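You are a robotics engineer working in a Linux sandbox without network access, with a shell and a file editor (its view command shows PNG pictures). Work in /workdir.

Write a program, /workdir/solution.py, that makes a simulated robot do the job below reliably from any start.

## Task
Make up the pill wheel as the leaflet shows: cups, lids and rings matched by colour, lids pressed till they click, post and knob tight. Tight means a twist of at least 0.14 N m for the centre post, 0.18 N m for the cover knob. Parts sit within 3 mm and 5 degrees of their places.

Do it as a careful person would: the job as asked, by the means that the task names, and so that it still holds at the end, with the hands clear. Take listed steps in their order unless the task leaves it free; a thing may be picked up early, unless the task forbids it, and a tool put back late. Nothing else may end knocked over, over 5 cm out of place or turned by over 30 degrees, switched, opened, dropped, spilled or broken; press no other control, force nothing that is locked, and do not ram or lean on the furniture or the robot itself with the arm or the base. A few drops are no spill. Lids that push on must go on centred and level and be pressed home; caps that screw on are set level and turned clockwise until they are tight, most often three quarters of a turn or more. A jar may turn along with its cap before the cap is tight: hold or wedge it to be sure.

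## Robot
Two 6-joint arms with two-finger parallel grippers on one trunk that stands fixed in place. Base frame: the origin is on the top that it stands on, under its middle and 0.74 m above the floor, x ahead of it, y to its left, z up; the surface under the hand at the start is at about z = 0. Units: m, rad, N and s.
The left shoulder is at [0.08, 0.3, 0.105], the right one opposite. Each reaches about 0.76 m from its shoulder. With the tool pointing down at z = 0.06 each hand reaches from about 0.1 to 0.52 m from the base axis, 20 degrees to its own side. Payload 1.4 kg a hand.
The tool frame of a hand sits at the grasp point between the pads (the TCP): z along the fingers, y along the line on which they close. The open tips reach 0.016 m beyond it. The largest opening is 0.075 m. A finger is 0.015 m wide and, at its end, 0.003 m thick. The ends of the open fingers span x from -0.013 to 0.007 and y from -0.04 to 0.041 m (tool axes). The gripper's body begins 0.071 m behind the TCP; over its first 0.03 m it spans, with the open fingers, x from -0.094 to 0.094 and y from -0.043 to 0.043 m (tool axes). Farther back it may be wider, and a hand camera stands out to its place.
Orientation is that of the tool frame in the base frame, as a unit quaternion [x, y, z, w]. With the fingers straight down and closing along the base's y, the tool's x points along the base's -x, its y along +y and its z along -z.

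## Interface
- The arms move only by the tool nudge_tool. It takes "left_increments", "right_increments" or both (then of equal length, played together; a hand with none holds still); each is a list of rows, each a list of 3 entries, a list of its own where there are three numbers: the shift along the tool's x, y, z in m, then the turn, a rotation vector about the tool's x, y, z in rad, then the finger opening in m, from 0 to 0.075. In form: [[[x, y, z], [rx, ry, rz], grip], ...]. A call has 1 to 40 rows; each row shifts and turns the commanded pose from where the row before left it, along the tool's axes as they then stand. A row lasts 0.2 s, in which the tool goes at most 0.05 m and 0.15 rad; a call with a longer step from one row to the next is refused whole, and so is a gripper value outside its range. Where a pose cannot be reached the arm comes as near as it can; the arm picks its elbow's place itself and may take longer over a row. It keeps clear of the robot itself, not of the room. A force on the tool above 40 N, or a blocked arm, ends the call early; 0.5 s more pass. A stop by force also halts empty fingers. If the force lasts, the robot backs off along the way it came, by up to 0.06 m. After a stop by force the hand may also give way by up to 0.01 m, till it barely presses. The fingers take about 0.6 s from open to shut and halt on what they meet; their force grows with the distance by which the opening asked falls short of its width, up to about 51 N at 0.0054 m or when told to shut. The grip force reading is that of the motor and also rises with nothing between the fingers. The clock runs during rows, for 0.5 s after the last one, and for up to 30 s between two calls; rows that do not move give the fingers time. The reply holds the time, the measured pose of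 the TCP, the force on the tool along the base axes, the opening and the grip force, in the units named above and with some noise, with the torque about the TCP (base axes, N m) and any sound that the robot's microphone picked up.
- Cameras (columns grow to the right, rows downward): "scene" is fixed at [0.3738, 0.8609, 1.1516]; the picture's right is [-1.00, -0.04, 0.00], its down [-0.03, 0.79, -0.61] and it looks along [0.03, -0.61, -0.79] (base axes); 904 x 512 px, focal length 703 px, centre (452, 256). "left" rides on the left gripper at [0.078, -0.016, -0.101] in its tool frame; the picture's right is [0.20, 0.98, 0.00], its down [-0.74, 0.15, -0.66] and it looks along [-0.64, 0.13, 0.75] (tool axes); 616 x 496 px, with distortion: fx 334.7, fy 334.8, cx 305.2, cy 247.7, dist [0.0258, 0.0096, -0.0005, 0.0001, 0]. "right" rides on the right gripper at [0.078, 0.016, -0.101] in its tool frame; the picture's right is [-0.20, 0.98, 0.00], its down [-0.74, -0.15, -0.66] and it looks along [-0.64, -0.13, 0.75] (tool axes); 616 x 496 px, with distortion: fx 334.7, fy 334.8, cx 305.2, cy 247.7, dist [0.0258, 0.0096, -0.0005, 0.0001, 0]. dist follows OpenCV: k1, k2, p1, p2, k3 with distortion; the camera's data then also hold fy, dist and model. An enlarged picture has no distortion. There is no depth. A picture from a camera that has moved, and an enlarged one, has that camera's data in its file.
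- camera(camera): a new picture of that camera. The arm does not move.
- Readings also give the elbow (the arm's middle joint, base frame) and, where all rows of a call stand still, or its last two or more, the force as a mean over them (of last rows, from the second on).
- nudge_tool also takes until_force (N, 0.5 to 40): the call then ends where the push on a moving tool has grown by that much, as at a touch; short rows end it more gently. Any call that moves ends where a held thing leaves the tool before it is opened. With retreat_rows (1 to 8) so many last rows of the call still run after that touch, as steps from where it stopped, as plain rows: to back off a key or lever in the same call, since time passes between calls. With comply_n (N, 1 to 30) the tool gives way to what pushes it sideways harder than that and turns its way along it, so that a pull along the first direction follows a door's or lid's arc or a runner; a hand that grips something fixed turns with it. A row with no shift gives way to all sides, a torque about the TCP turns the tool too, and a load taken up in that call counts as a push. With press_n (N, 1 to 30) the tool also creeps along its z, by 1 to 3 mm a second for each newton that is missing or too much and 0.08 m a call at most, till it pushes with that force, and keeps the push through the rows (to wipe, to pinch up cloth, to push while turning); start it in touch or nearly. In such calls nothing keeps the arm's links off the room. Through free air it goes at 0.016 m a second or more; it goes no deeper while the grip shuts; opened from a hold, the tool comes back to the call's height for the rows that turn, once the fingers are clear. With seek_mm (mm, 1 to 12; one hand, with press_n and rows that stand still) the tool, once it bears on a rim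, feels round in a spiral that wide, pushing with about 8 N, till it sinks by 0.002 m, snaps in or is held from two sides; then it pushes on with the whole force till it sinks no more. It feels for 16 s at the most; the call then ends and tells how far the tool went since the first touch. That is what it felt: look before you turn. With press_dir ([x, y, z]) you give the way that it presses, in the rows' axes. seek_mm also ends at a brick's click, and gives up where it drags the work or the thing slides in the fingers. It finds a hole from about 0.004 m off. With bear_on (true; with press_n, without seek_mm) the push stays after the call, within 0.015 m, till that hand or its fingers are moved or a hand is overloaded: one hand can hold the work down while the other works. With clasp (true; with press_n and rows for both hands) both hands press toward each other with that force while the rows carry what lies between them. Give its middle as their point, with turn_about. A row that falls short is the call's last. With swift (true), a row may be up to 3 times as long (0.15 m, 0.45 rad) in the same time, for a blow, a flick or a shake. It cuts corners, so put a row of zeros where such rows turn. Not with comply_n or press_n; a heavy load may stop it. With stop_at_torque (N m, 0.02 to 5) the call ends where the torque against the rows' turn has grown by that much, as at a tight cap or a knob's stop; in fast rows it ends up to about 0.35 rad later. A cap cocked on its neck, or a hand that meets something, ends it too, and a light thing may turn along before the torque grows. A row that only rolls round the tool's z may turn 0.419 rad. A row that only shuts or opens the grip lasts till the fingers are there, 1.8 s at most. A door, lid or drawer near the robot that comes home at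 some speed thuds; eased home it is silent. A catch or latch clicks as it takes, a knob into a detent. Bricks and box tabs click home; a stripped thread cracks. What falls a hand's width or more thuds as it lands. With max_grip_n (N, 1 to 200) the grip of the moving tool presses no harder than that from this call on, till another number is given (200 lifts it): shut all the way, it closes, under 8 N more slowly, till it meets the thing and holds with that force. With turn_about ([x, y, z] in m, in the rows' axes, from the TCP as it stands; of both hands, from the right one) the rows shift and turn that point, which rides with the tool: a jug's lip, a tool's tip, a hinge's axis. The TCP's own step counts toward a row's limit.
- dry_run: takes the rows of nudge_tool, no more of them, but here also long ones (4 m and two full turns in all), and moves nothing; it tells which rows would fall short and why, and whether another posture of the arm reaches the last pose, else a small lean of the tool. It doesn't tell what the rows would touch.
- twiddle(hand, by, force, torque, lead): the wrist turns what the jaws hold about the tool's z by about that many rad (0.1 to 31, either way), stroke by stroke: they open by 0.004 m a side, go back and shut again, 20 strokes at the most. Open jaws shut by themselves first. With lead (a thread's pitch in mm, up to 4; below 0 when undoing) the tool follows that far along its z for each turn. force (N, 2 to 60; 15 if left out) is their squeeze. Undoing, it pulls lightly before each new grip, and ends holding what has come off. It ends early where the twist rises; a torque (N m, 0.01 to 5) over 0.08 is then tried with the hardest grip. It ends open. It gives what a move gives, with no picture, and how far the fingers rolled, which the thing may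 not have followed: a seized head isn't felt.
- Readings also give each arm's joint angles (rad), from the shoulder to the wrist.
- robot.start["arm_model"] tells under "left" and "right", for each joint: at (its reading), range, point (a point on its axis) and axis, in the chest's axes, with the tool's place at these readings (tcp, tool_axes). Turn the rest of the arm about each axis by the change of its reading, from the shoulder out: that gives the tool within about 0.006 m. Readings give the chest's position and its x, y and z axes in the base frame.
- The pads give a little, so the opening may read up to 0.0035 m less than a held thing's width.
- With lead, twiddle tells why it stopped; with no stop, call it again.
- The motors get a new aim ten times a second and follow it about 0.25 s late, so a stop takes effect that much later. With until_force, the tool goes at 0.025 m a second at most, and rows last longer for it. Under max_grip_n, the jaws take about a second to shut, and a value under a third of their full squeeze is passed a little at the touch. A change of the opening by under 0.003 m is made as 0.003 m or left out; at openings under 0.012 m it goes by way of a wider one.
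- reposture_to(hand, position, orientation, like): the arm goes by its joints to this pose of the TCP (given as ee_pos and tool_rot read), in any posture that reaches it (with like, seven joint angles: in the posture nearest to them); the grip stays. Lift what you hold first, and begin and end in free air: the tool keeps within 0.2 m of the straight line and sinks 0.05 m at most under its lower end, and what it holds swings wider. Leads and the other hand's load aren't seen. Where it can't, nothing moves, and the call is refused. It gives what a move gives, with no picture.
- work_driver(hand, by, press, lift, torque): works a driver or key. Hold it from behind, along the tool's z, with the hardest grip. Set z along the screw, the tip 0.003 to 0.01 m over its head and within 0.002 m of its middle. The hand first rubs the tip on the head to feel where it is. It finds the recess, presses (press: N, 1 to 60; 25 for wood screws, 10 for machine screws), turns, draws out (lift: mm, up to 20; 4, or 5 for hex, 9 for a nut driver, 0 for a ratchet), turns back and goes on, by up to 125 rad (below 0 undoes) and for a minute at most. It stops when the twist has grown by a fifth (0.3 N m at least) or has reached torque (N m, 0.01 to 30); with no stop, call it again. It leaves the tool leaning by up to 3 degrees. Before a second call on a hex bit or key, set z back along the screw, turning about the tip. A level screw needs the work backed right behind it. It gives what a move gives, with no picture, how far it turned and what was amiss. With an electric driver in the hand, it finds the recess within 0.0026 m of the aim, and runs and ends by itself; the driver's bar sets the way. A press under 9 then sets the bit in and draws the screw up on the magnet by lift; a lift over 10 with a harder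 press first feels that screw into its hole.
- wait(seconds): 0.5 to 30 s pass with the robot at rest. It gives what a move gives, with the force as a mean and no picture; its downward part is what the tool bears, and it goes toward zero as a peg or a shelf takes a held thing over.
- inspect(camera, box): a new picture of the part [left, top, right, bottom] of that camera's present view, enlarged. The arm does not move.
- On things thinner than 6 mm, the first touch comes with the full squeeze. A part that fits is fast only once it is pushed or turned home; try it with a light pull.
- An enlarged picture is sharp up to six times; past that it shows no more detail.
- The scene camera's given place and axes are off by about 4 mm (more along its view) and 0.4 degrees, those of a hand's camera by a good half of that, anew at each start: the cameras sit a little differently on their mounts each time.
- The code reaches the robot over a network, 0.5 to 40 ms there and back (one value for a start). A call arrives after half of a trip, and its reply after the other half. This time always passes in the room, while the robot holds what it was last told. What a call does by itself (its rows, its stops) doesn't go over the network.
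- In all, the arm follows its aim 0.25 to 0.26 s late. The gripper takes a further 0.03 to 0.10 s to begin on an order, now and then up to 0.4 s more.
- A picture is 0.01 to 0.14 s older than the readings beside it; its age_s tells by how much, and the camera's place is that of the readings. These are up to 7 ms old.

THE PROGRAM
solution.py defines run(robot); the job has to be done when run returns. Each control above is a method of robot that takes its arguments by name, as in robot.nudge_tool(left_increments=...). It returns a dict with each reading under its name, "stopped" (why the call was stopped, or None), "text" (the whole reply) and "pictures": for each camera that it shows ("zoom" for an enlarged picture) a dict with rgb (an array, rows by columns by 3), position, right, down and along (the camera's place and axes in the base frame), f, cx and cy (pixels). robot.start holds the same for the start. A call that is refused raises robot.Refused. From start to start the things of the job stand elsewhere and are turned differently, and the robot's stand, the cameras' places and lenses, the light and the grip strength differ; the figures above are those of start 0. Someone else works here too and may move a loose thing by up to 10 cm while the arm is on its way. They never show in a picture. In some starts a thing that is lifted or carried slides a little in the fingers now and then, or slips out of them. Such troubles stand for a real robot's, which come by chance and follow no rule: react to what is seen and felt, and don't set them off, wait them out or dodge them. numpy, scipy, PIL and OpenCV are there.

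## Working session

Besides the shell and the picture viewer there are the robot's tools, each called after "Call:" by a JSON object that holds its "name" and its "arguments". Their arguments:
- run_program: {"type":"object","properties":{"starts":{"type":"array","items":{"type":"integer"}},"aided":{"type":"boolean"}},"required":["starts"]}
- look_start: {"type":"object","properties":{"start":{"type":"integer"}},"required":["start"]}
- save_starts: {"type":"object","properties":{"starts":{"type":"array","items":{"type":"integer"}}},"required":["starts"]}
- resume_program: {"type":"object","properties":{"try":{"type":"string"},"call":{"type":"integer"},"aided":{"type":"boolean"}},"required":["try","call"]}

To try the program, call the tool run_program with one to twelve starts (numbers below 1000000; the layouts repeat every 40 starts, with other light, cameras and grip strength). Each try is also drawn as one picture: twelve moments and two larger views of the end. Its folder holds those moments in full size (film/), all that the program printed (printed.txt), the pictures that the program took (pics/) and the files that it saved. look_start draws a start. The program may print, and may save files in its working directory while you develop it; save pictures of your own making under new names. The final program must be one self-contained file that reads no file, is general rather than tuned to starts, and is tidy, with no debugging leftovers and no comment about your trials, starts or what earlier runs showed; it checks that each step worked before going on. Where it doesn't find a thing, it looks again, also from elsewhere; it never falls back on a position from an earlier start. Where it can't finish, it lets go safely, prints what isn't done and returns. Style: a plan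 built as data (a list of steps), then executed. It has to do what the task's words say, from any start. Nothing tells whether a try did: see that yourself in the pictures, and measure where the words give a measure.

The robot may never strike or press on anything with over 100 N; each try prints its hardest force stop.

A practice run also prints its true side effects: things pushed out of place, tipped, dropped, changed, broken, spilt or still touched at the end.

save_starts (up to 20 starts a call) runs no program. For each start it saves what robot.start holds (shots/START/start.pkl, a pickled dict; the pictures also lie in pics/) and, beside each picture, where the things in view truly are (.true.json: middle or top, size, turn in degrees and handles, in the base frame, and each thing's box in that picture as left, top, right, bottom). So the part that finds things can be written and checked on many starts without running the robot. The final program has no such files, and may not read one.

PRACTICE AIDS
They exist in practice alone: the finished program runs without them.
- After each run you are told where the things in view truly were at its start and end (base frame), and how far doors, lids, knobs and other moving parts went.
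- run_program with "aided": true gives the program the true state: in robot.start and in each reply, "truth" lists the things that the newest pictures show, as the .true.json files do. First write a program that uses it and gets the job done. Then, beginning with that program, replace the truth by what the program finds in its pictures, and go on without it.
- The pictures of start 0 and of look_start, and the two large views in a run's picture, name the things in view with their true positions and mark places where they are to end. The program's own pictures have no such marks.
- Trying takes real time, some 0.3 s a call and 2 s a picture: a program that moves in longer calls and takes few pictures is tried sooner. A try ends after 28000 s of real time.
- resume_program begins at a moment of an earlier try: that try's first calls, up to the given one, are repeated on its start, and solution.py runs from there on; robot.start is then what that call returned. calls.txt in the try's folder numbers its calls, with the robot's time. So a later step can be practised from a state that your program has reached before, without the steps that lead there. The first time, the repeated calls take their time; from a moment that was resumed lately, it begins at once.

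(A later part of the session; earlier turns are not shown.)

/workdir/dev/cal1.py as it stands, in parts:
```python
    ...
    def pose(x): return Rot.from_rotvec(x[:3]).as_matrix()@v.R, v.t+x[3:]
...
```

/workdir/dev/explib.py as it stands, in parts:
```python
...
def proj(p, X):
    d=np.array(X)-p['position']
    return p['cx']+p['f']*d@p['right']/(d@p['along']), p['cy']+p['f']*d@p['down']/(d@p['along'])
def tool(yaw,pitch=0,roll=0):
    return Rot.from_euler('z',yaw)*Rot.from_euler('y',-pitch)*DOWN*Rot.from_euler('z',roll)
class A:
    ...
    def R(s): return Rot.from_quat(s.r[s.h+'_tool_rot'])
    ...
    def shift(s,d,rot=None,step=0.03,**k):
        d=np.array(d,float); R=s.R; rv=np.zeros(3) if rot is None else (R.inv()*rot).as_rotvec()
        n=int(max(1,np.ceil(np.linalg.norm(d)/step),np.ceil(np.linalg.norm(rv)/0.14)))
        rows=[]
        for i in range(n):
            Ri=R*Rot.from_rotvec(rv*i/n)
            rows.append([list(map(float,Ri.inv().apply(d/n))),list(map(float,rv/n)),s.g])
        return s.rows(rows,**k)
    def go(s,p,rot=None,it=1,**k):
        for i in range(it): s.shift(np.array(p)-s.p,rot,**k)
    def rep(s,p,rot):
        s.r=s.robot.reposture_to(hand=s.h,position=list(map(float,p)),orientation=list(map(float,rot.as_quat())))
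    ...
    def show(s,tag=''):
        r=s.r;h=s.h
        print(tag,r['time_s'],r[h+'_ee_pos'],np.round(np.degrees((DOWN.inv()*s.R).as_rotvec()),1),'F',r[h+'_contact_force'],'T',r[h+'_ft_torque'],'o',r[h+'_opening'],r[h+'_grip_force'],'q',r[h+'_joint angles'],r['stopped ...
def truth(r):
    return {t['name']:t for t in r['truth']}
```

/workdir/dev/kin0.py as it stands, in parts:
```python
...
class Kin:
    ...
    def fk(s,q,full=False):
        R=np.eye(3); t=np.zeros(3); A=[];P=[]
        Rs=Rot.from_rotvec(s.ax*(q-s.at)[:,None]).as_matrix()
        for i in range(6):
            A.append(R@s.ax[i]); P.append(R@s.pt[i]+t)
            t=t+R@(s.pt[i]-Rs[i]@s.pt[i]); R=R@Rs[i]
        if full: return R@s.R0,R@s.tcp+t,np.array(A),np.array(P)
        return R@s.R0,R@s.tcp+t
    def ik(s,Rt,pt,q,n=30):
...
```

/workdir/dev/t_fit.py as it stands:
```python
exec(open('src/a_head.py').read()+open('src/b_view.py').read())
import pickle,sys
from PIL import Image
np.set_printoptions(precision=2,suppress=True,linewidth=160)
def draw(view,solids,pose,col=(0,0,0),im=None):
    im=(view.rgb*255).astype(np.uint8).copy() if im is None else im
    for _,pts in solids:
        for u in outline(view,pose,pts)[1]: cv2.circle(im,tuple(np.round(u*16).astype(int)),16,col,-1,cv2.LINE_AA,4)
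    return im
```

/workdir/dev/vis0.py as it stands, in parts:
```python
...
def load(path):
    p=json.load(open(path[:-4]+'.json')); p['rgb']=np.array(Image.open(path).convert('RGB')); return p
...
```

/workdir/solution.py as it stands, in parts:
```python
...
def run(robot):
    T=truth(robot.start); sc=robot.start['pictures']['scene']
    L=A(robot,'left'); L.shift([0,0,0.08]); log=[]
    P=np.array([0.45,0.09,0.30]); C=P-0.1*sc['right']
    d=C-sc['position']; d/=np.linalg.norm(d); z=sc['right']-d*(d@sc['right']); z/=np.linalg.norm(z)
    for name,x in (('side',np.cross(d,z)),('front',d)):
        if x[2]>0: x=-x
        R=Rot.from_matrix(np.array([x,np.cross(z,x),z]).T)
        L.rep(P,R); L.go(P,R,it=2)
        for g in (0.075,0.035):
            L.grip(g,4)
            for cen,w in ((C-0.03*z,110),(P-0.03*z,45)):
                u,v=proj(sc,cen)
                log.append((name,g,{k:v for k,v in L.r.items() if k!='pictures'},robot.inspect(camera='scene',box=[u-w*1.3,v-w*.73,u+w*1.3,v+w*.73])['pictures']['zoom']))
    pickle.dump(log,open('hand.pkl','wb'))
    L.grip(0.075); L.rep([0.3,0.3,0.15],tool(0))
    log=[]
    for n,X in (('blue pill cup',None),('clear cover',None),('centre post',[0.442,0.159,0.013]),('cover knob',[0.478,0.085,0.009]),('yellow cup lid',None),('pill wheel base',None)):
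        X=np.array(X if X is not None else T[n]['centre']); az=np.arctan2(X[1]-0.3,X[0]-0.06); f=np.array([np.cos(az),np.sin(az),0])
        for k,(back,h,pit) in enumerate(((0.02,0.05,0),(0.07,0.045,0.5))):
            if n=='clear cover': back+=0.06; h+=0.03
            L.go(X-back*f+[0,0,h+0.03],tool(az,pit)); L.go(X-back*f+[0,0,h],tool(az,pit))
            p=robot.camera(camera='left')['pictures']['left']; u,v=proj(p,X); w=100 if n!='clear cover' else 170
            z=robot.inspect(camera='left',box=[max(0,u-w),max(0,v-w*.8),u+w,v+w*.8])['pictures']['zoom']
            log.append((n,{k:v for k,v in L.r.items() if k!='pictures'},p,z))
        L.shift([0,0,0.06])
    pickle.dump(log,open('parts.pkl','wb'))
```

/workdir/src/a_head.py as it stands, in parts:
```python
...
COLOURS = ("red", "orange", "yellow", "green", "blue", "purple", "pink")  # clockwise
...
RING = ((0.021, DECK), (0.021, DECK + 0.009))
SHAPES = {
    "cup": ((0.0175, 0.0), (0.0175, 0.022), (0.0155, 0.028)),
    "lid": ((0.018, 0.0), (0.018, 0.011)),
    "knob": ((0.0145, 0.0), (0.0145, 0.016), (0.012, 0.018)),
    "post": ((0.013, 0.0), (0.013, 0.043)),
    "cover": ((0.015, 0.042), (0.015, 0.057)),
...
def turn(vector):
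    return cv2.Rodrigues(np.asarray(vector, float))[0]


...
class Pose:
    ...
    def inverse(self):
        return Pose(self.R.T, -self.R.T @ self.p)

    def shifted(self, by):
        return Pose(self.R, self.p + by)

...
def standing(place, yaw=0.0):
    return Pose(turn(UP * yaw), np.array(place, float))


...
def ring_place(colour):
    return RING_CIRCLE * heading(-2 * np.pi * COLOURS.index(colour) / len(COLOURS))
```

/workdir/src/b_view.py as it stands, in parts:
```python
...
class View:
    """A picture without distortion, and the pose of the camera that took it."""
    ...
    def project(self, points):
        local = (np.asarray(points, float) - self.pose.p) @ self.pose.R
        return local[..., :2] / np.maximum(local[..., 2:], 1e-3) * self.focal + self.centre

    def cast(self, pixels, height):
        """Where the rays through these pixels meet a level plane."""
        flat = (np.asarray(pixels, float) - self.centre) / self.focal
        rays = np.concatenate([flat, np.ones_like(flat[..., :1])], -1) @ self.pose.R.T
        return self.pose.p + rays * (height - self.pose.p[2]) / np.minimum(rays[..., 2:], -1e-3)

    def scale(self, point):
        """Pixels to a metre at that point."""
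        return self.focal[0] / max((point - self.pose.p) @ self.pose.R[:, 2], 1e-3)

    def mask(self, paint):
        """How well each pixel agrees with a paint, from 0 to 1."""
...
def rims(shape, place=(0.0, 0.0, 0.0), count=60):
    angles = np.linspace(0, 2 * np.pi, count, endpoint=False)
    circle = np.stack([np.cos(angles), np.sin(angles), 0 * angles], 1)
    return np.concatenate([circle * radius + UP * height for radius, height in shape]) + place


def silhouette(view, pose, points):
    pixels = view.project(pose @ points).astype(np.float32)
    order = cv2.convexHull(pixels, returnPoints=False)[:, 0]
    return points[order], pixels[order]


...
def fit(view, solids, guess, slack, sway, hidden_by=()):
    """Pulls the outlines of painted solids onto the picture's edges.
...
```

View /workdir/view/a.png

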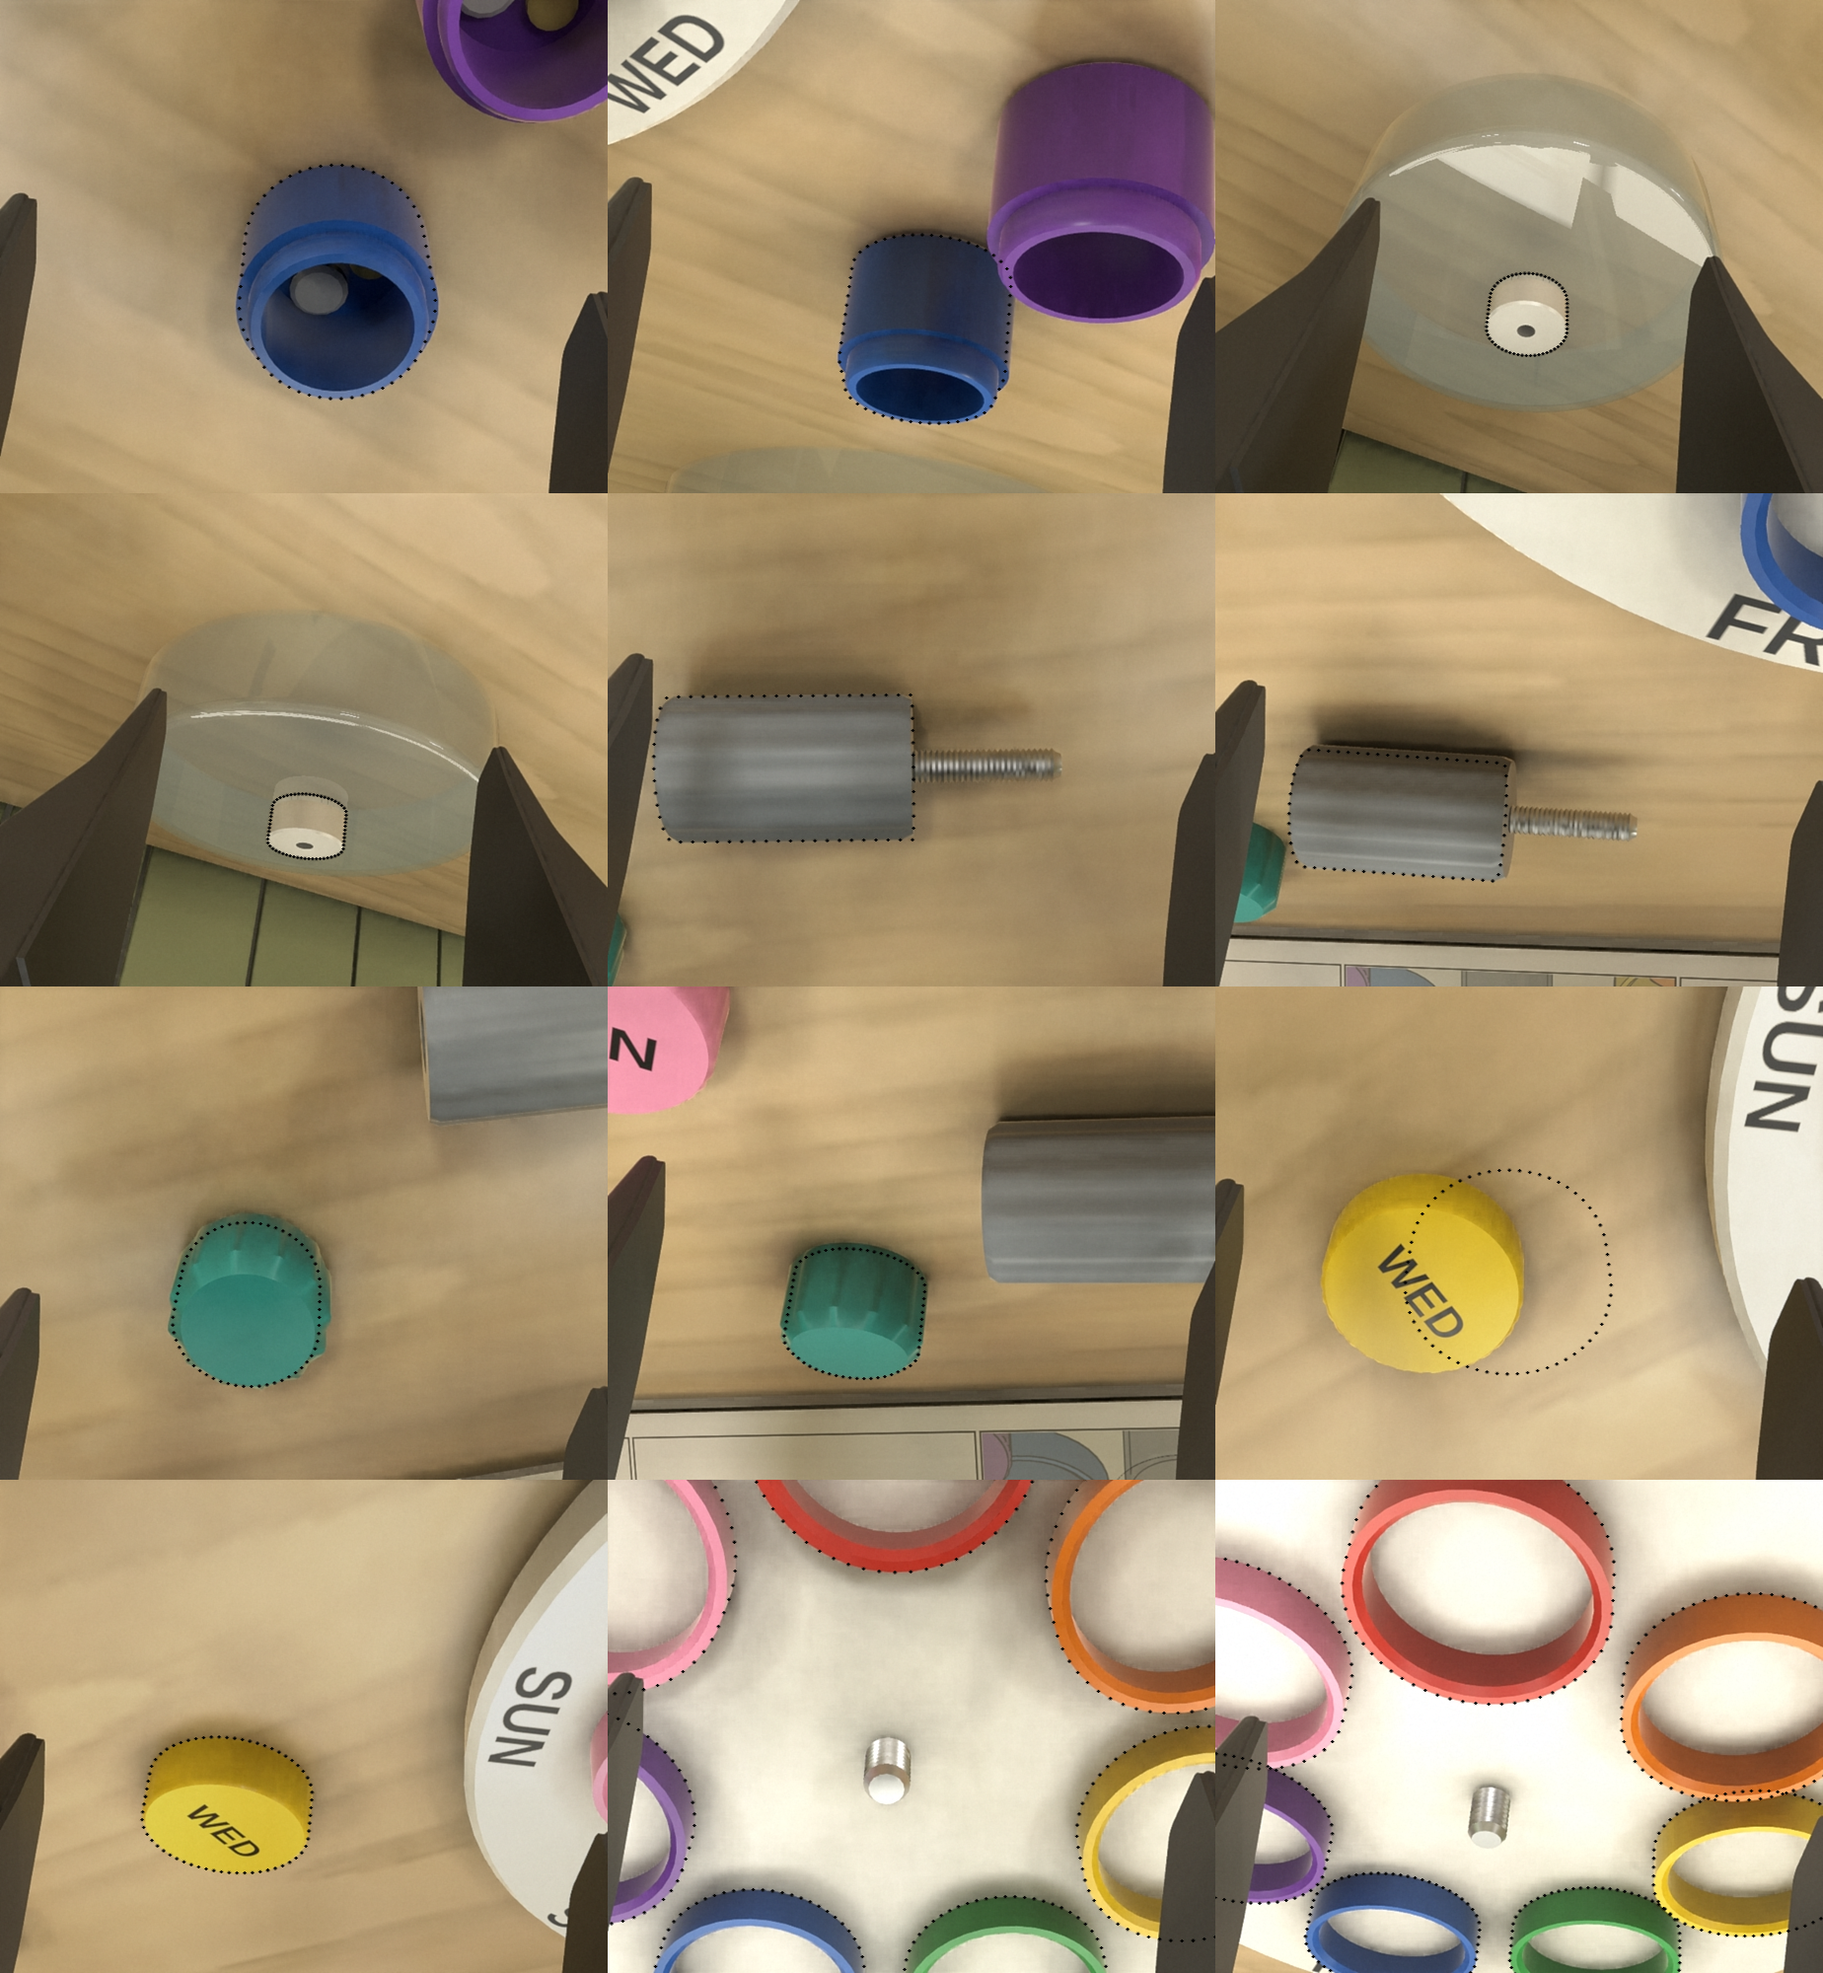

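```bash
cd /workdir; cat > dev/e3.py <<'E'
def q4ok(axis,p,R):
    F=R.as_matrix()@np.diag([-1,1,-1.]); W=p+F@[0.044,0,0.1664]; a=np.arctan2(W[1]-axis[1],W[0]-axis[0])
    e=Rot.from_matrix(Rot.from_euler('z',-a).as_matrix()@F).as_euler('YXZ'); ph=-e[0]
    r=np.hypot(W[0]-axis[0],W[1]-axis[1])-0.074*np.sin(ph)-0.02; z=W[2]+0.074*np.cos(ph)-0.105; d=np.hypot(r,z)
    if d>0.505: return False
    el=np.arccos((d*d-0.264**2-0.2522**2)/(2*0.264*0.2522)); q2=np.arctan2(r,z)-np.arctan2(0.2522*np.sin(el),0.264+0.2522*np.cos(el)); q3=el+0.2404
    return abs(np.pi-ph-q2-q3)<1.48 and abs(e[2])<1.95
def run(robot):
    T=truth(robot.start); rng=np.random.default_rng(2); log=[]
    def snap(a,n,X):
        r=robot.camera(camera=a.h); T.update(truth(r)); p=r['pictures'][a.h]; u,v=proj(p,X); w=110
        u=np.clip(u,w,616-w); v=np.clip(v,w*.8,496-w*.8)
        z=robot.inspect(camera=a.h,box=[u-w,v-w*.8,u+w,v+w*.8])['pictures']['zoom']
        log.append(dict(h=a.h,n=n,r={k:v for k,v in a.r.items() if k not in('pictures','truth')},pic=p,zoom=z))
    arms={'left':A(robot,'left'),'right':A(robot,'right')}
    for h,a in arms.items():
        y=0.3 if h=='left' else -0.3; a.r=robot.wait(seconds=0.5)
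        a.shift([0,0,0.03]); az=1.2 if h=='left' else -0.5
        a.rep([0.06+0.2*np.cos(az),y+0.2*np.sin(az),0.15],tool(az))
    T.update(truth(robot.camera(camera='scene')))
    for h,a in arms.items():
        axis=np.array([0.06,0.3 if h=='left' else -0.3,0]); a.r=robot.wait(seconds=0.5)
        names=[n for n in T if ('cup' in n or 'base' in n or 'cover' in n or 'post' in n)]+['pill wheel base']*5
        names.sort(key=lambda n:np.arctan2(T[n]['centre'][1]-axis[1],T[n]['centre'][0]-axis[0]))
        for n in names:
            X=np.array(T[n]['centre']); d=X-axis; r=np.hypot(*d[:2]); az=np.arctan2(d[1],d[0])
            if r>0.76 or r<0.17 or (X[0]<0.1 and abs(X[1])<0.25) or (h=='right' and 'pill cup' in n): continue
            f=np.array([np.cos(az),np.sin(az),0])
            for pit in ([0,0.15,0.3,0.45,0.6,0.75,0.9,1.0] if 'base' not in n else rng.choice([0,0,0.3,0.6])+np.array([0,0.15,0.3,0.45,0.6,0.75])):
                yaw=az+(rng.uniform(-1.3,1.3) if pit<0.1 else 0); R=tool(yaw,pit)
                p=X-R.apply([0,0,rng.uniform(0.045,0.1)]); p[2]=max(p[2],0.095 if ('cover' in n or 'post' in n) else 0.07)+0.03*(pit>0.5)
                if q4ok(axis,p,R): break
            else: continue
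            if a.p[2]<0.11: a.shift([0,0,0.115-a.p[2]])
            a.go([p[0],p[1],max(p[2],0.115)],R); a.go(p,R); snap(a,n,X)
        a.shift([0,0,0.04]); az=1.2 if h=='left' else -0.5
        a.rep([0.06+0.2*np.cos(az),axis[1]+0.2*np.sin(az),0.15],tool(az))
    pickle.dump(dict(log=log,T=T),open('log.pkl','wb'))
E
cat dev/explib.py dev/e3.py > solution.py
```

```text
(no output)
```

Call:
{"name": "run_program", "arguments": {"starts": [16,5,28,62], "aided": true}}

```text
start 16: the program ran to its end; ended at 127 s after 181 calls; force stops 0; side effects: none; picture: runs/007_start16/film.png
truly, at the start (base frame, m): pill wheel base middle [0.302, 0.26, 0.013], turned -89.0 degrees; red pill cup middle [0.223, 0.398, 0.014], turned -94.0 degrees; orange pill cup middle [0.163, 0.493, 0.014], turned -148.0 degrees; yellow pill cup middle [0.377, 0.57, 0.014], turned 132.0 degrees; green pill cup middle [0.208, 0.666, 0.014], turned -156.0 degrees; blue pill cup middle [0.366, 0.42, 0.014], turned 4.0 degrees; purple pill cup middle [0.307, 0.416, 0.014], turned 26.0 degrees; pink pill cup middle [0.309, 0.481, 0.014], turned -123.0 degrees; clear cover middle [0.542, 0.507, 0.029], turned -173.0 degrees; red cup lid middle [0.199, 0.07, 0.006], turned 100.0 degrees; orange cup lid middle [0.472, -0.048, 0.006], turned -32.0 degrees; yellow cup lid middle [0.254, 0.115, 0.006], turned 1.0 degrees; green cup lid middle [0.386, -0.007, 0.006], turned 14.0 degrees; blue cup lid middle [0.302, -0.188, 0.006], turned 177.0 degrees; purple cup lid middle [0.266, 0.005, 0.006], turned 113.0 degrees; pink cup lid middle [0.391, 0.08, 0.006], turned 53.0 degrees
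truly, at the end (base frame, m): pill wheel base middle [0.302, 0.26, 0.013], turned -89.0 degrees; red pill cup middle [0.223, 0.398, 0.014], turned -94.0 degrees; orange pill cup middle [0.163, 0.493, 0.014], turned -148.0 degrees; yellow pill cup middle [0.377, 0.57, 0.014], turned 132.0 degrees; green pill cup middle [0.208, 0.666, 0.014], turned -156.0 degrees; blue pill cup middle [0.366, 0.42, 0.014], turned 4.0 degrees; purple pill cup middle [0.307, 0.416, 0.014], turned 26.0 degrees; pink pill cup middle [0.309, 0.481, 0.014], turned -123.0 degrees; clear cover middle [0.542, 0.507, 0.029], turned -173.0 degrees; red cup lid middle [0.199, 0.07, 0.006], turned 100.0 degrees; orange cup lid middle [0.472, -0.048, 0.006], turned -32.0 degrees; yellow cup lid middle [0.254, 0.115, 0.006], turned 1.0 degrees; green cup lid middle [0.386, -0.007, 0.006], turned 14.0 degrees; blue cup lid middle [0.302, -0.188, 0.006], turned 177.0 degrees; purple cup lid middle [0.266, 0.005, 0.006], turned 113.0 degrees; pink cup lid middle [0.391, 0.08, 0.006], turned 53.0 degrees

start 5: the program ran to its end; ended at 111 s after 161 calls; force stops 0; side effects: none; picture: runs/007_start5/film.png
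truly, at the start (base frame, m): pill wheel base middle [0.398, 0.157, 0.013], turned -129.0 degrees; red pill cup middle [0.568, 0.22, 0.014], turned 27.0 degrees; orange pill cup middle [0.551, 0.323, 0.014], turned 124.0 degrees; yellow pill cup middle [0.738, 0.309, 0.014], turned 126.0 degrees; green pill cup middle [0.695, 0.433, 0.014], turned 67.0 degrees; blue pill cup middle [0.329, 0.309, 0.014], turned -168.0 degrees; purple pill cup middle [0.642, 0.313, 0.014], turned 37.0 degrees; pink pill cup middle [0.455, 0.417, 0.014], turned -166.0 degrees; clear cover middle [0.777, 0.13, 0.029], turned 10.0 degrees; red cup lid middle [0.239, -0.095, 0.006], turned -5.0 degrees; orange cup lid middle [0.326, -0.103, 0.006], turned -126.0 degrees; yellow cup lid middle [0.323, 0.026, 0.006], turned -143.0 degrees; green cup lid middle [0.127, -0.179, 0.006], turned 7.0 degrees; blue cup lid middle [0.102, -0.02, 0.006], turned -154.0 degrees; purple cup lid middle [0.198, 0.01, 0.006], turned 88.0 degrees; pink cup lid middle [0.297, -0.03, 0.006], turned -39.0 degrees
truly, at the end (base frame, m): pill wheel base middle [0.398, 0.157, 0.013], turned -129.0 degrees; red pill cup middle [0.64, 0.233, 0.014], turned 28.0 degrees; orange pill cup middle [0.551, 0.323, 0.014], turned 124.0 degrees; yellow pill cup middle [0.738, 0.309, 0.014], turned 126.0 degrees; green pill cup middle [0.695, 0.433, 0.014], turned 67.0 degrees; blue pill cup middle [0.329, 0.309, 0.014], turned -168.0 degrees; purple pill cup middle [0.642, 0.313, 0.014], turned 37.0 degrees; pink pill cup middle [0.455, 0.417, 0.014], turned -166.0 degrees; clear cover middle [0.777, 0.13, 0.029], turned 10.0 degrees; red cup lid middle [0.239, -0.095, 0.006], turned -5.0 degrees; orange cup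 lid middle [0.326, -0.103, 0.006], turned -126.0 degrees; yellow cup lid middle [0.323, 0.026, 0.006], turned -143.0 degrees; green cup lid middle [0.127, -0.179, 0.006], turned 7.0 degrees; blue cup lid middle [0.102, -0.02, 0.006], turned -154.0 degrees; purple cup lid middle [0.198, 0.01, 0.006], turned 88.0 degrees; pink cup lid middle [0.297, -0.03, 0.006], turned -39.0 degrees

start 28: the program ran to its end; ended at 120 s after 178 calls; force stops 0; side effects: none; picture: runs/007_start28/film.png
truly, at the start (base frame, m): pill wheel base middle [0.334, 0.147, 0.013], turned -88.0 degrees; red pill cup middle [0.378, 0.312, 0.014], turned -95.0 degrees; orange pill cup middle [0.298, 0.359, 0.014], turned -29.0 degrees; yellow pill cup middle [0.329, 0.439, 0.014], turned -161.0 degrees; green pill cup middle [0.254, 0.597, 0.014], turned -166.0 degrees; blue pill cup middle [0.193, 0.238, 0.014], turned -172.0 degrees; purple pill cup middle [0.433, 0.381, 0.014], turned -87.0 degrees; pink pill cup middle [0.418, 0.468, 0.014], turned 128.0 degrees; clear cover middle [0.571, 0.278, 0.029], turned 166.0 degrees; red cup lid middle [0.361, -0.186, 0.006], turned -77.0 degrees; orange cup lid middle [0.406, -0.116, 0.006], turned 7.0 degrees; yellow cup lid middle [0.282, -0.012, 0.006], turned -110.0 degrees; green cup lid middle [0.404, -0.326, 0.006], turned -55.0 degrees; purple cup lid middle [0.203, -0.008, 0.006], turned -63.0 degrees; pink cup lid middle [0.299, -0.081, 0.006], turned -71.0 degrees; centre post middle [0.483, -0.053, 0.034], turned 18.0 degrees
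truly, at the end (base frame, m): pill wheel base middle [0.334, 0.147, 0.013], turned -88.0 degrees; red pill cup middle [0.378, 0.312, 0.014], turned -95.0 degrees; orange pill cup middle [0.298, 0.359, 0.014], turned -29.0 degrees; yellow pill cup middle [0.329, 0.439, 0.014], turned -161.0 degrees; green pill cup middle [0.254, 0.597, 0.014], turned -166.0 degrees; blue pill cup middle [0.193, 0.238, 0.014], turned -172.0 degrees; purple pill cup middle [0.433, 0.381, 0.014], turned -87.0 degrees; pink pill cup middle [0.418, 0.468, 0.014], turned 128.0 degrees; clear cover middle [0.571, 0.278, 0.029], turned 166.0 degrees; red cup lid middle [0.361, -0.186, 0.006], turned -77.0 degrees; orange cup lid middle [0.406, -0.116, 0.006], turned 7.0 degrees; yellow cup lid middle [0.282, -0.012, 0.006], turned -110.0 degrees; green cup lid middle [0.404, -0.326, 0.006], turned -55.0 degrees; blue cup lid middle [0.301, -0.28, 0.006], turned -35.0 degrees; purple cup lid middle [0.203, -0.008, 0.006], turned -63.0 degrees; pink cup lid middle [0.299, -0.081, 0.006], turned -71.0 degrees

start 62: the program ran to its end; ended at 120 s after 168 calls; force stops 0; side effects: none; picture: runs/007_start62/film.png
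truly, at the start (base frame, m): pill wheel base middle [0.448, 0.19, 0.013], turned -134.0 degrees; red pill cup middle [0.566, 0.308, 0.014], turned -31.0 degrees; orange pill cup middle [0.565, 0.398, 0.014], turned -65.0 degrees; yellow pill cup middle [0.698, 0.412, 0.014], turned -44.0 degrees; green pill cup middle [0.605, 0.537, 0.014], turned -81.0 degrees; blue pill cup middle [0.352, 0.388, 0.014], turned -140.0 degrees; purple pill cup middle [0.623, 0.333, 0.014], turned -35.0 degrees; pink pill cup middle [0.507, 0.489, 0.014], turned -111.0 degrees; clear cover middle [0.751, 0.242, 0.029], turned -66.0 degrees; red cup lid middle [0.312, -0.037, 0.006], turned 149.0 degrees; orange cup lid middle [0.201, 0.009, 0.006], turned -145.0 degrees; yellow cup lid middle [0.28, 0.158, 0.006], turned -13.0 degrees; green cup lid middle [0.247, -0.126, 0.006], turned 141.0 degrees; blue cup lid middle [0.094, -0.121, 0.006], turned -152.0 degrees; purple cup lid middle [0.256, 0.049, 0.006], turned -154.0 degrees; pink cup lid middle [0.317, 0.086, 0.006], turned -146.0 degrees
truly, at the end (base frame, m): pill wheel base middle [0.448, 0.19, 0.013], turned -134.0 degrees; red pill cup middle [0.566, 0.308, 0.014], turned -31.0 degrees; orange pill cup middle [0.565, 0.398, 0.014], turned -65.0 degrees; yellow pill cup middle [0.698, 0.412, 0.014], turned -44.0 degrees; green pill cup middle [0.605, 0.537, 0.014], turned -81.0 degrees; blue pill cup middle [0.352, 0.388, 0.014], turned -140.0 degrees; purple pill cup middle [0.623, 0.333, 0.014], turned -35.0 degrees; pink pill cup middle [0.507, 0.489, 0.014], turned -111.0 degrees; clear cover middle [0.751, 0.242, 0.029], turned -66.0 degrees; red cup lid middle [0.312, -0.037, 0.006], turned 149.0 degrees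; orange cup lid middle [0.201, 0.009, 0.006], turned -145.0 degrees; yellow cup lid middle [0.28, 0.158, 0.006], turned -13.0 degrees; green cup lid middle [0.247, -0.126, 0.006], turned 141.0 degrees; blue cup lid middle [0.094, -0.121, 0.006], turned -152.0 degrees; purple cup lid middle [0.256, 0.049, 0.006], turned -154.0 degrees; pink cup lid middle [0.317, 0.086, 0.006], turned -146.0 degrees
```

```bash
cd /workdir; cat >> src/b_view.py <<'E'
def match(view, paint, points, guess, slack):
    """Slides a solid's silhouette over the picture; returns the pose where it agrees best, and how well."""
    middle = guess @ points.mean(0)
    at = view.project(middle)
    shape = silhouette(view, guess, points)[1] - at
    shrink = min(1.0, 14 / np.abs(shape).max())
    body = np.zeros((45, 45), np.uint8)
    cv2.fillConvexPoly(body, np.round(shape * shrink + 22).astype(np.int32), 1)
    band = cv2.dilate(body, np.ones((9, 9), np.uint8)) - body
    kernel = (body / body.sum() - 0.7 * band / band.sum()).astype(np.float32)
    small = cv2.resize(view.mask(paint), None, fx=shrink, fy=shrink, interpolation=cv2.INTER_AREA)
    score = cv2.filter2D(small, -1, kernel, borderType=cv2.BORDER_CONSTANT)
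    pixels = (np.stack(np.indices(score.shape)[::-1], -1) + 0.5) / shrink - 0.5
    score[np.linalg.norm(pixels - at, axis=2) > slack * view.scale(middle) + 1 / shrink] = -1
    best = np.unravel_index(np.argmax(score), score.shape)
    return guess.shifted(view.cast(pixels[best], middle[2]) - middle), float(score[best])


E
cat > dev/cal3.py <<'E'
exec(open('dev/t_fit.py').read())
exec(open('dev/kin0.py').read())
st=pickle.load(open('shots/0/start.pkl','rb')); KIN={h:Kin(st['arm_model'][h]) for h in('left','right')}
def mount(h):
    s=1 if h=='left' else -1
    M=np.array([[0.2034*s,0.9791,0],[-0.7385,0.1535*s,-0.6565],[-0.6428,0.1334*s,0.7544]]).T
    return Pose(Rotation.from_matrix(M).as_matrix(),np.array([0.0789,-0.0158*s,-0.1008]))
def cam(h,q,x):
    # x: 0-5 dq, 6-8 t0, 9-11 mrot, 12-14 mpos, 15-18 flex(2..5), 19-20 base tilt, 21-22 link lengths
    K=KIN[h]; R,p,A,P=K.fk(q,True); hand=p-R@[0.035,0,0.11]; tq=(np.cross(hand-P,[0,0,-1])*A).sum(1)
    qq=q+x[:6]; qq[1:5]+=x[15:19]*tq[1:5]
    R,p,A,P=K.fk(qq,True); p=p+x[21]*(P[2]-P[1])/0.264+x[22]*(P[3]-P[2])/0.252
    B=turn([x[19],x[20],0]); o=K.pt[0]
    M=mount(h); return Pose(B@R,B@(p-o)+o+x[6:9])@Pose(turn(x[9:12])@M.R,M.p+x[12:15])
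SIG=np.r_[[0.04]*6,[0.015]*3,[0.004]*3,[0.002]*3,[.05,.05,.3,.3],[0.01]*2,[0.003]*2]
def things(T):
    out=[]
    for n,t in T.items():
        c=np.array(t['centre']); c[2]=0
        if 'pill cup' in n: out.append((n,n.split()[0],rims(SHAPES['cup']),standing(c)))
        if 'lid' in n: out.append((n,n.split()[0],rims(SHAPES['lid']),standing(c)))
        if 'base' in n:
            for k in COLOURS: out.append((k+' ring',k,rims(RING),standing(standing(c,np.radians(t['yaw']-90))@ring_place(k))))
    return out
def solve(h,obs,x,sig=SIG,raw=False):
    def f(x,raw=False):
        res=[]
        for o in obs:
            C=cam(h,o['q'],x); L=C.inverse()@o['X']; d=o['L']
            e=(L/np.linalg.norm(L,axis=1,keepdims=True)-d/np.linalg.norm(d,axis=1,keepdims=True))*np.linalg.norm(L,axis=1,keepdims=True)
            res.append(e*1000)
        if raw: return res
        return np.r_[np.concatenate(res).ravel()/0.8,x/sig]
    x=least_squares(f,x,loss='soft_l1',x_scale=sig,max_nfev=12).x
    return x,f(x,True)
if __name__=='__main__':
  for s in [16,5,28,62]:
    d=pickle.load(open(f'runs/007_start{s}/log.pkl','rb'))
    if s==5: d['T'].pop('red pill cup')
    TH=things(d['T'])
    for h in ('left','right'):
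        x=np.zeros(23); x[17]=0.3; x[18]=0.2
        L=[l for l in d['log'] if l['h']==h]
        for l in L:
            l['v']=View(l['pic']); t=l['v'].pose@mount(h).inverse(); l['q']=KIN[h].ik(t.R,t.p,np.array(l['r'][h+'_joint angles'])[J])[0]
        for it,slack in enumerate((0.035,0.008)):
            obs=[]
            for l in L:
                v=l['v']; v.pose=cam(h,l['q'],x); X=[];LL=[];N=[]
                for n,paint,pts,g in TH:
                    m=g@pts.mean(0); u=v.project(m)
                    if it==0 and 'ring' in n: continue
                    if not(30<u[0]<586 and 30<u[1]<380) or np.linalg.norm(m-v.pose.p)>0.33: continue
                    if 'ring' not in n:
                        g,sc=match(v,paint,pts,g,slack)
                        if sc<0.6: continue
                    f,sh=fit(v,[(paint,pts)],g,0.005,1e-4)
                    if sh>0.7: X.append(m); LL.append(v.pose.inverse()@(f@pts.mean(0))); N.append(n)
                if X: obs.append(dict(q=l['q'],X=np.array(X),L=np.array(LL),N=N,n=l['n']))
            x,res=solve(h,obs,x)
        r=np.linalg.norm(np.concatenate(res),axis=1)
        print(s,h,len(obs),len(r),'res mm',np.percentile(r,[50,90]),'\n dq',np.degrees(x[:6]),'t0',x[6:9]*1000,'mrot',np.degrees(x[9:12]),'mpos',x[12:15]*1000,'flex',x[15:19],'tilt',np.degrees(x[19:21]),'len',x[21:]*1000)
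        for k in('pill cup','lid','ring'):
            e=[np.linalg.norm(o['L'][i])/np.linalg.norm(cam(h,o['q'],x).inverse()@o['X'][i])-1 for o in obs for i in range(len(o['N'])) if k in o['N'][i]]
            if e: print('   range err %',k,len(e),np.percentile(e,[10,50,90])*100,end='')
        print()
        pickle.dump((x,obs),open(f'dev/cal3_{s}_{h}.pkl','wb'))
E
time python3 dev/cal3.py
```

```text
16 left 20 77 res mm [0.8  1.61] 
 dq [ 0.02 -1.66  1.04  3.96 -0.37  0.36] t0 [20.2  0.2 -2.9] mrot [ 0.02  0.02 -0.05] mpos [0.87 1.97 0.14] flex [0.04 0.   0.12 0.01] tilt [0.58 0.11] len [-1.59  0.44]
   range err % pill cup 20 [1.42 2.46 3.61]   range err % lid 20 [0.41 1.06 3.02]   range err % ring 37 [-0.17  0.3   2.1 ]
16 right 14 56 res mm [0.76 1.68] 
 dq [-0.31  0.4  -0.04 -0.54 -2.17 -2.77] t0 [ 3.28 -2.   -4.15] mrot [ 0.1  -0.25  0.03] mpos [ 0.15 -2.61 -1.36] flex [0.   0.03 0.   0.  ] tilt [-0.82 -0.79] len [ 2.76 -1.74]
   range err % pill cup 5 [1.51 2.44 2.73]   range err % lid 13 [1.14 2.16 3.24]   range err % ring 38 [0.27 0.72 2.6 ]
5 left 13 44 res mm [0.71 1.27] 
 dq [-0.16 -0.55  0.1   0.44 -1.33  2.31] t0 [ 1.73  3.4  -2.82] mrot [-0.02 -0.13 -0.04] mpos [ 3.22  0.49 -0.54] flex [ 0.01 -0.02  0.03 -0.03] tilt [0.28 0.3 ] len [-0.4  -0.31]
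   range err % pill cup 11 [1.41 2.29 2.76]   range err % lid 2 [0.34 0.37 0.39]   range err % ring 31 [-0.51  0.06  1.47]
5 right 12 59 res mm [0.83 5.19] 
 dq [ 0.67  1.   -1.   -2.05  1.69  3.33] t0 [-6.56  0.06 -1.13] mrot [-0.07 -0.07  0.07] mpos [ 1.52 -2.03 -4.34] flex [ 0.02  0.03 -0.1   0.01] tilt [-0.16 -0.78] len [-1.21 -0.42]
   range err % pill cup 6 [1.48 1.61 2.57]   range err % lid 12 [1.7 2.1 2.7]   range err % ring 41 [-0.2   0.6   1.89]
28 left 19 66 res mm [0.53 1.01] 
 dq [ 0.09 -0.68  0.24 -0.54  0.5  -0.52] t0 [-4.26 -0.54 -4.51] mrot [-0.58  0.15 -0.  ] mpos [-0.04  0.24 -1.05] flex [ 0.03 -0.   -0.01  0.01] tilt [ 0.11 -0.47] len [-0.31  3.06]
   range err % pill cup 16 [1.45 3.14 4.33]   range err % lid 20 [0.47 1.17 2.02]   range err % ring 30 [-0.23  0.04  0.68]
28 right 13 53 res mm [0.97 1.68] 
 dq [-0.08  1.62 -4.49  4.3  -0.35  1.36] t0 [ -4.08   0.23 -32.85] mrot [ 0.   -0.07  0.02] mpos [-0.76 -0.47 -0.28] flex [ 0.01 -0.09  0.2   0.1 ] tilt [-0.2  -0.85] len [ 9.66 -6.62]
   range err % pill cup 2 [2.93 4.19 5.45]   range err % lid 17 [0.94 2.24 3.8 ]   range err % ring 34 [-0.38  0.17  0.82]
62 left 19 73 res mm [0.81 1.83] 
 dq [ 0.9  -0.89  0.61 -0.17  2.54 -1.55] t0 [ 1.76 -3.74  1.34] mrot [-0.09 -0.17  0.01] mpos [ 2.29 -0.17 -1.58] flex [ 0.02 -0.    0.08 -0.07] tilt [0.14 0.16] len [ 0.09 -0.45]
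   range err % pill cup 24 [1.46 2.12 3.3 ]   range err % lid 14 [1.43 2.25 3.99]   range err % ring 35 [0.15 0.53 1.67]
62 right 12 42 res mm [0.91 1.77] 
 dq [ 0.7   0.76 -0.44  0.13  2.09  4.51] t0 [ 2.45  3.44 -1.11] mrot [ 0.06 -0.07 -0.03] mpos [-4.25  2.28 -2.  ] flex [ 0.01 -0.01  0.05  0.09] tilt [-0.35 -0.6 ] len [-0.93 -6.16]
   range err % lid 11 [1.55 2.25 2.8 ]   range err % ring 31 [0.41 0.92 2.06]
real	0m20.918s
user	0m20.612s
sys	0m0.813s
```

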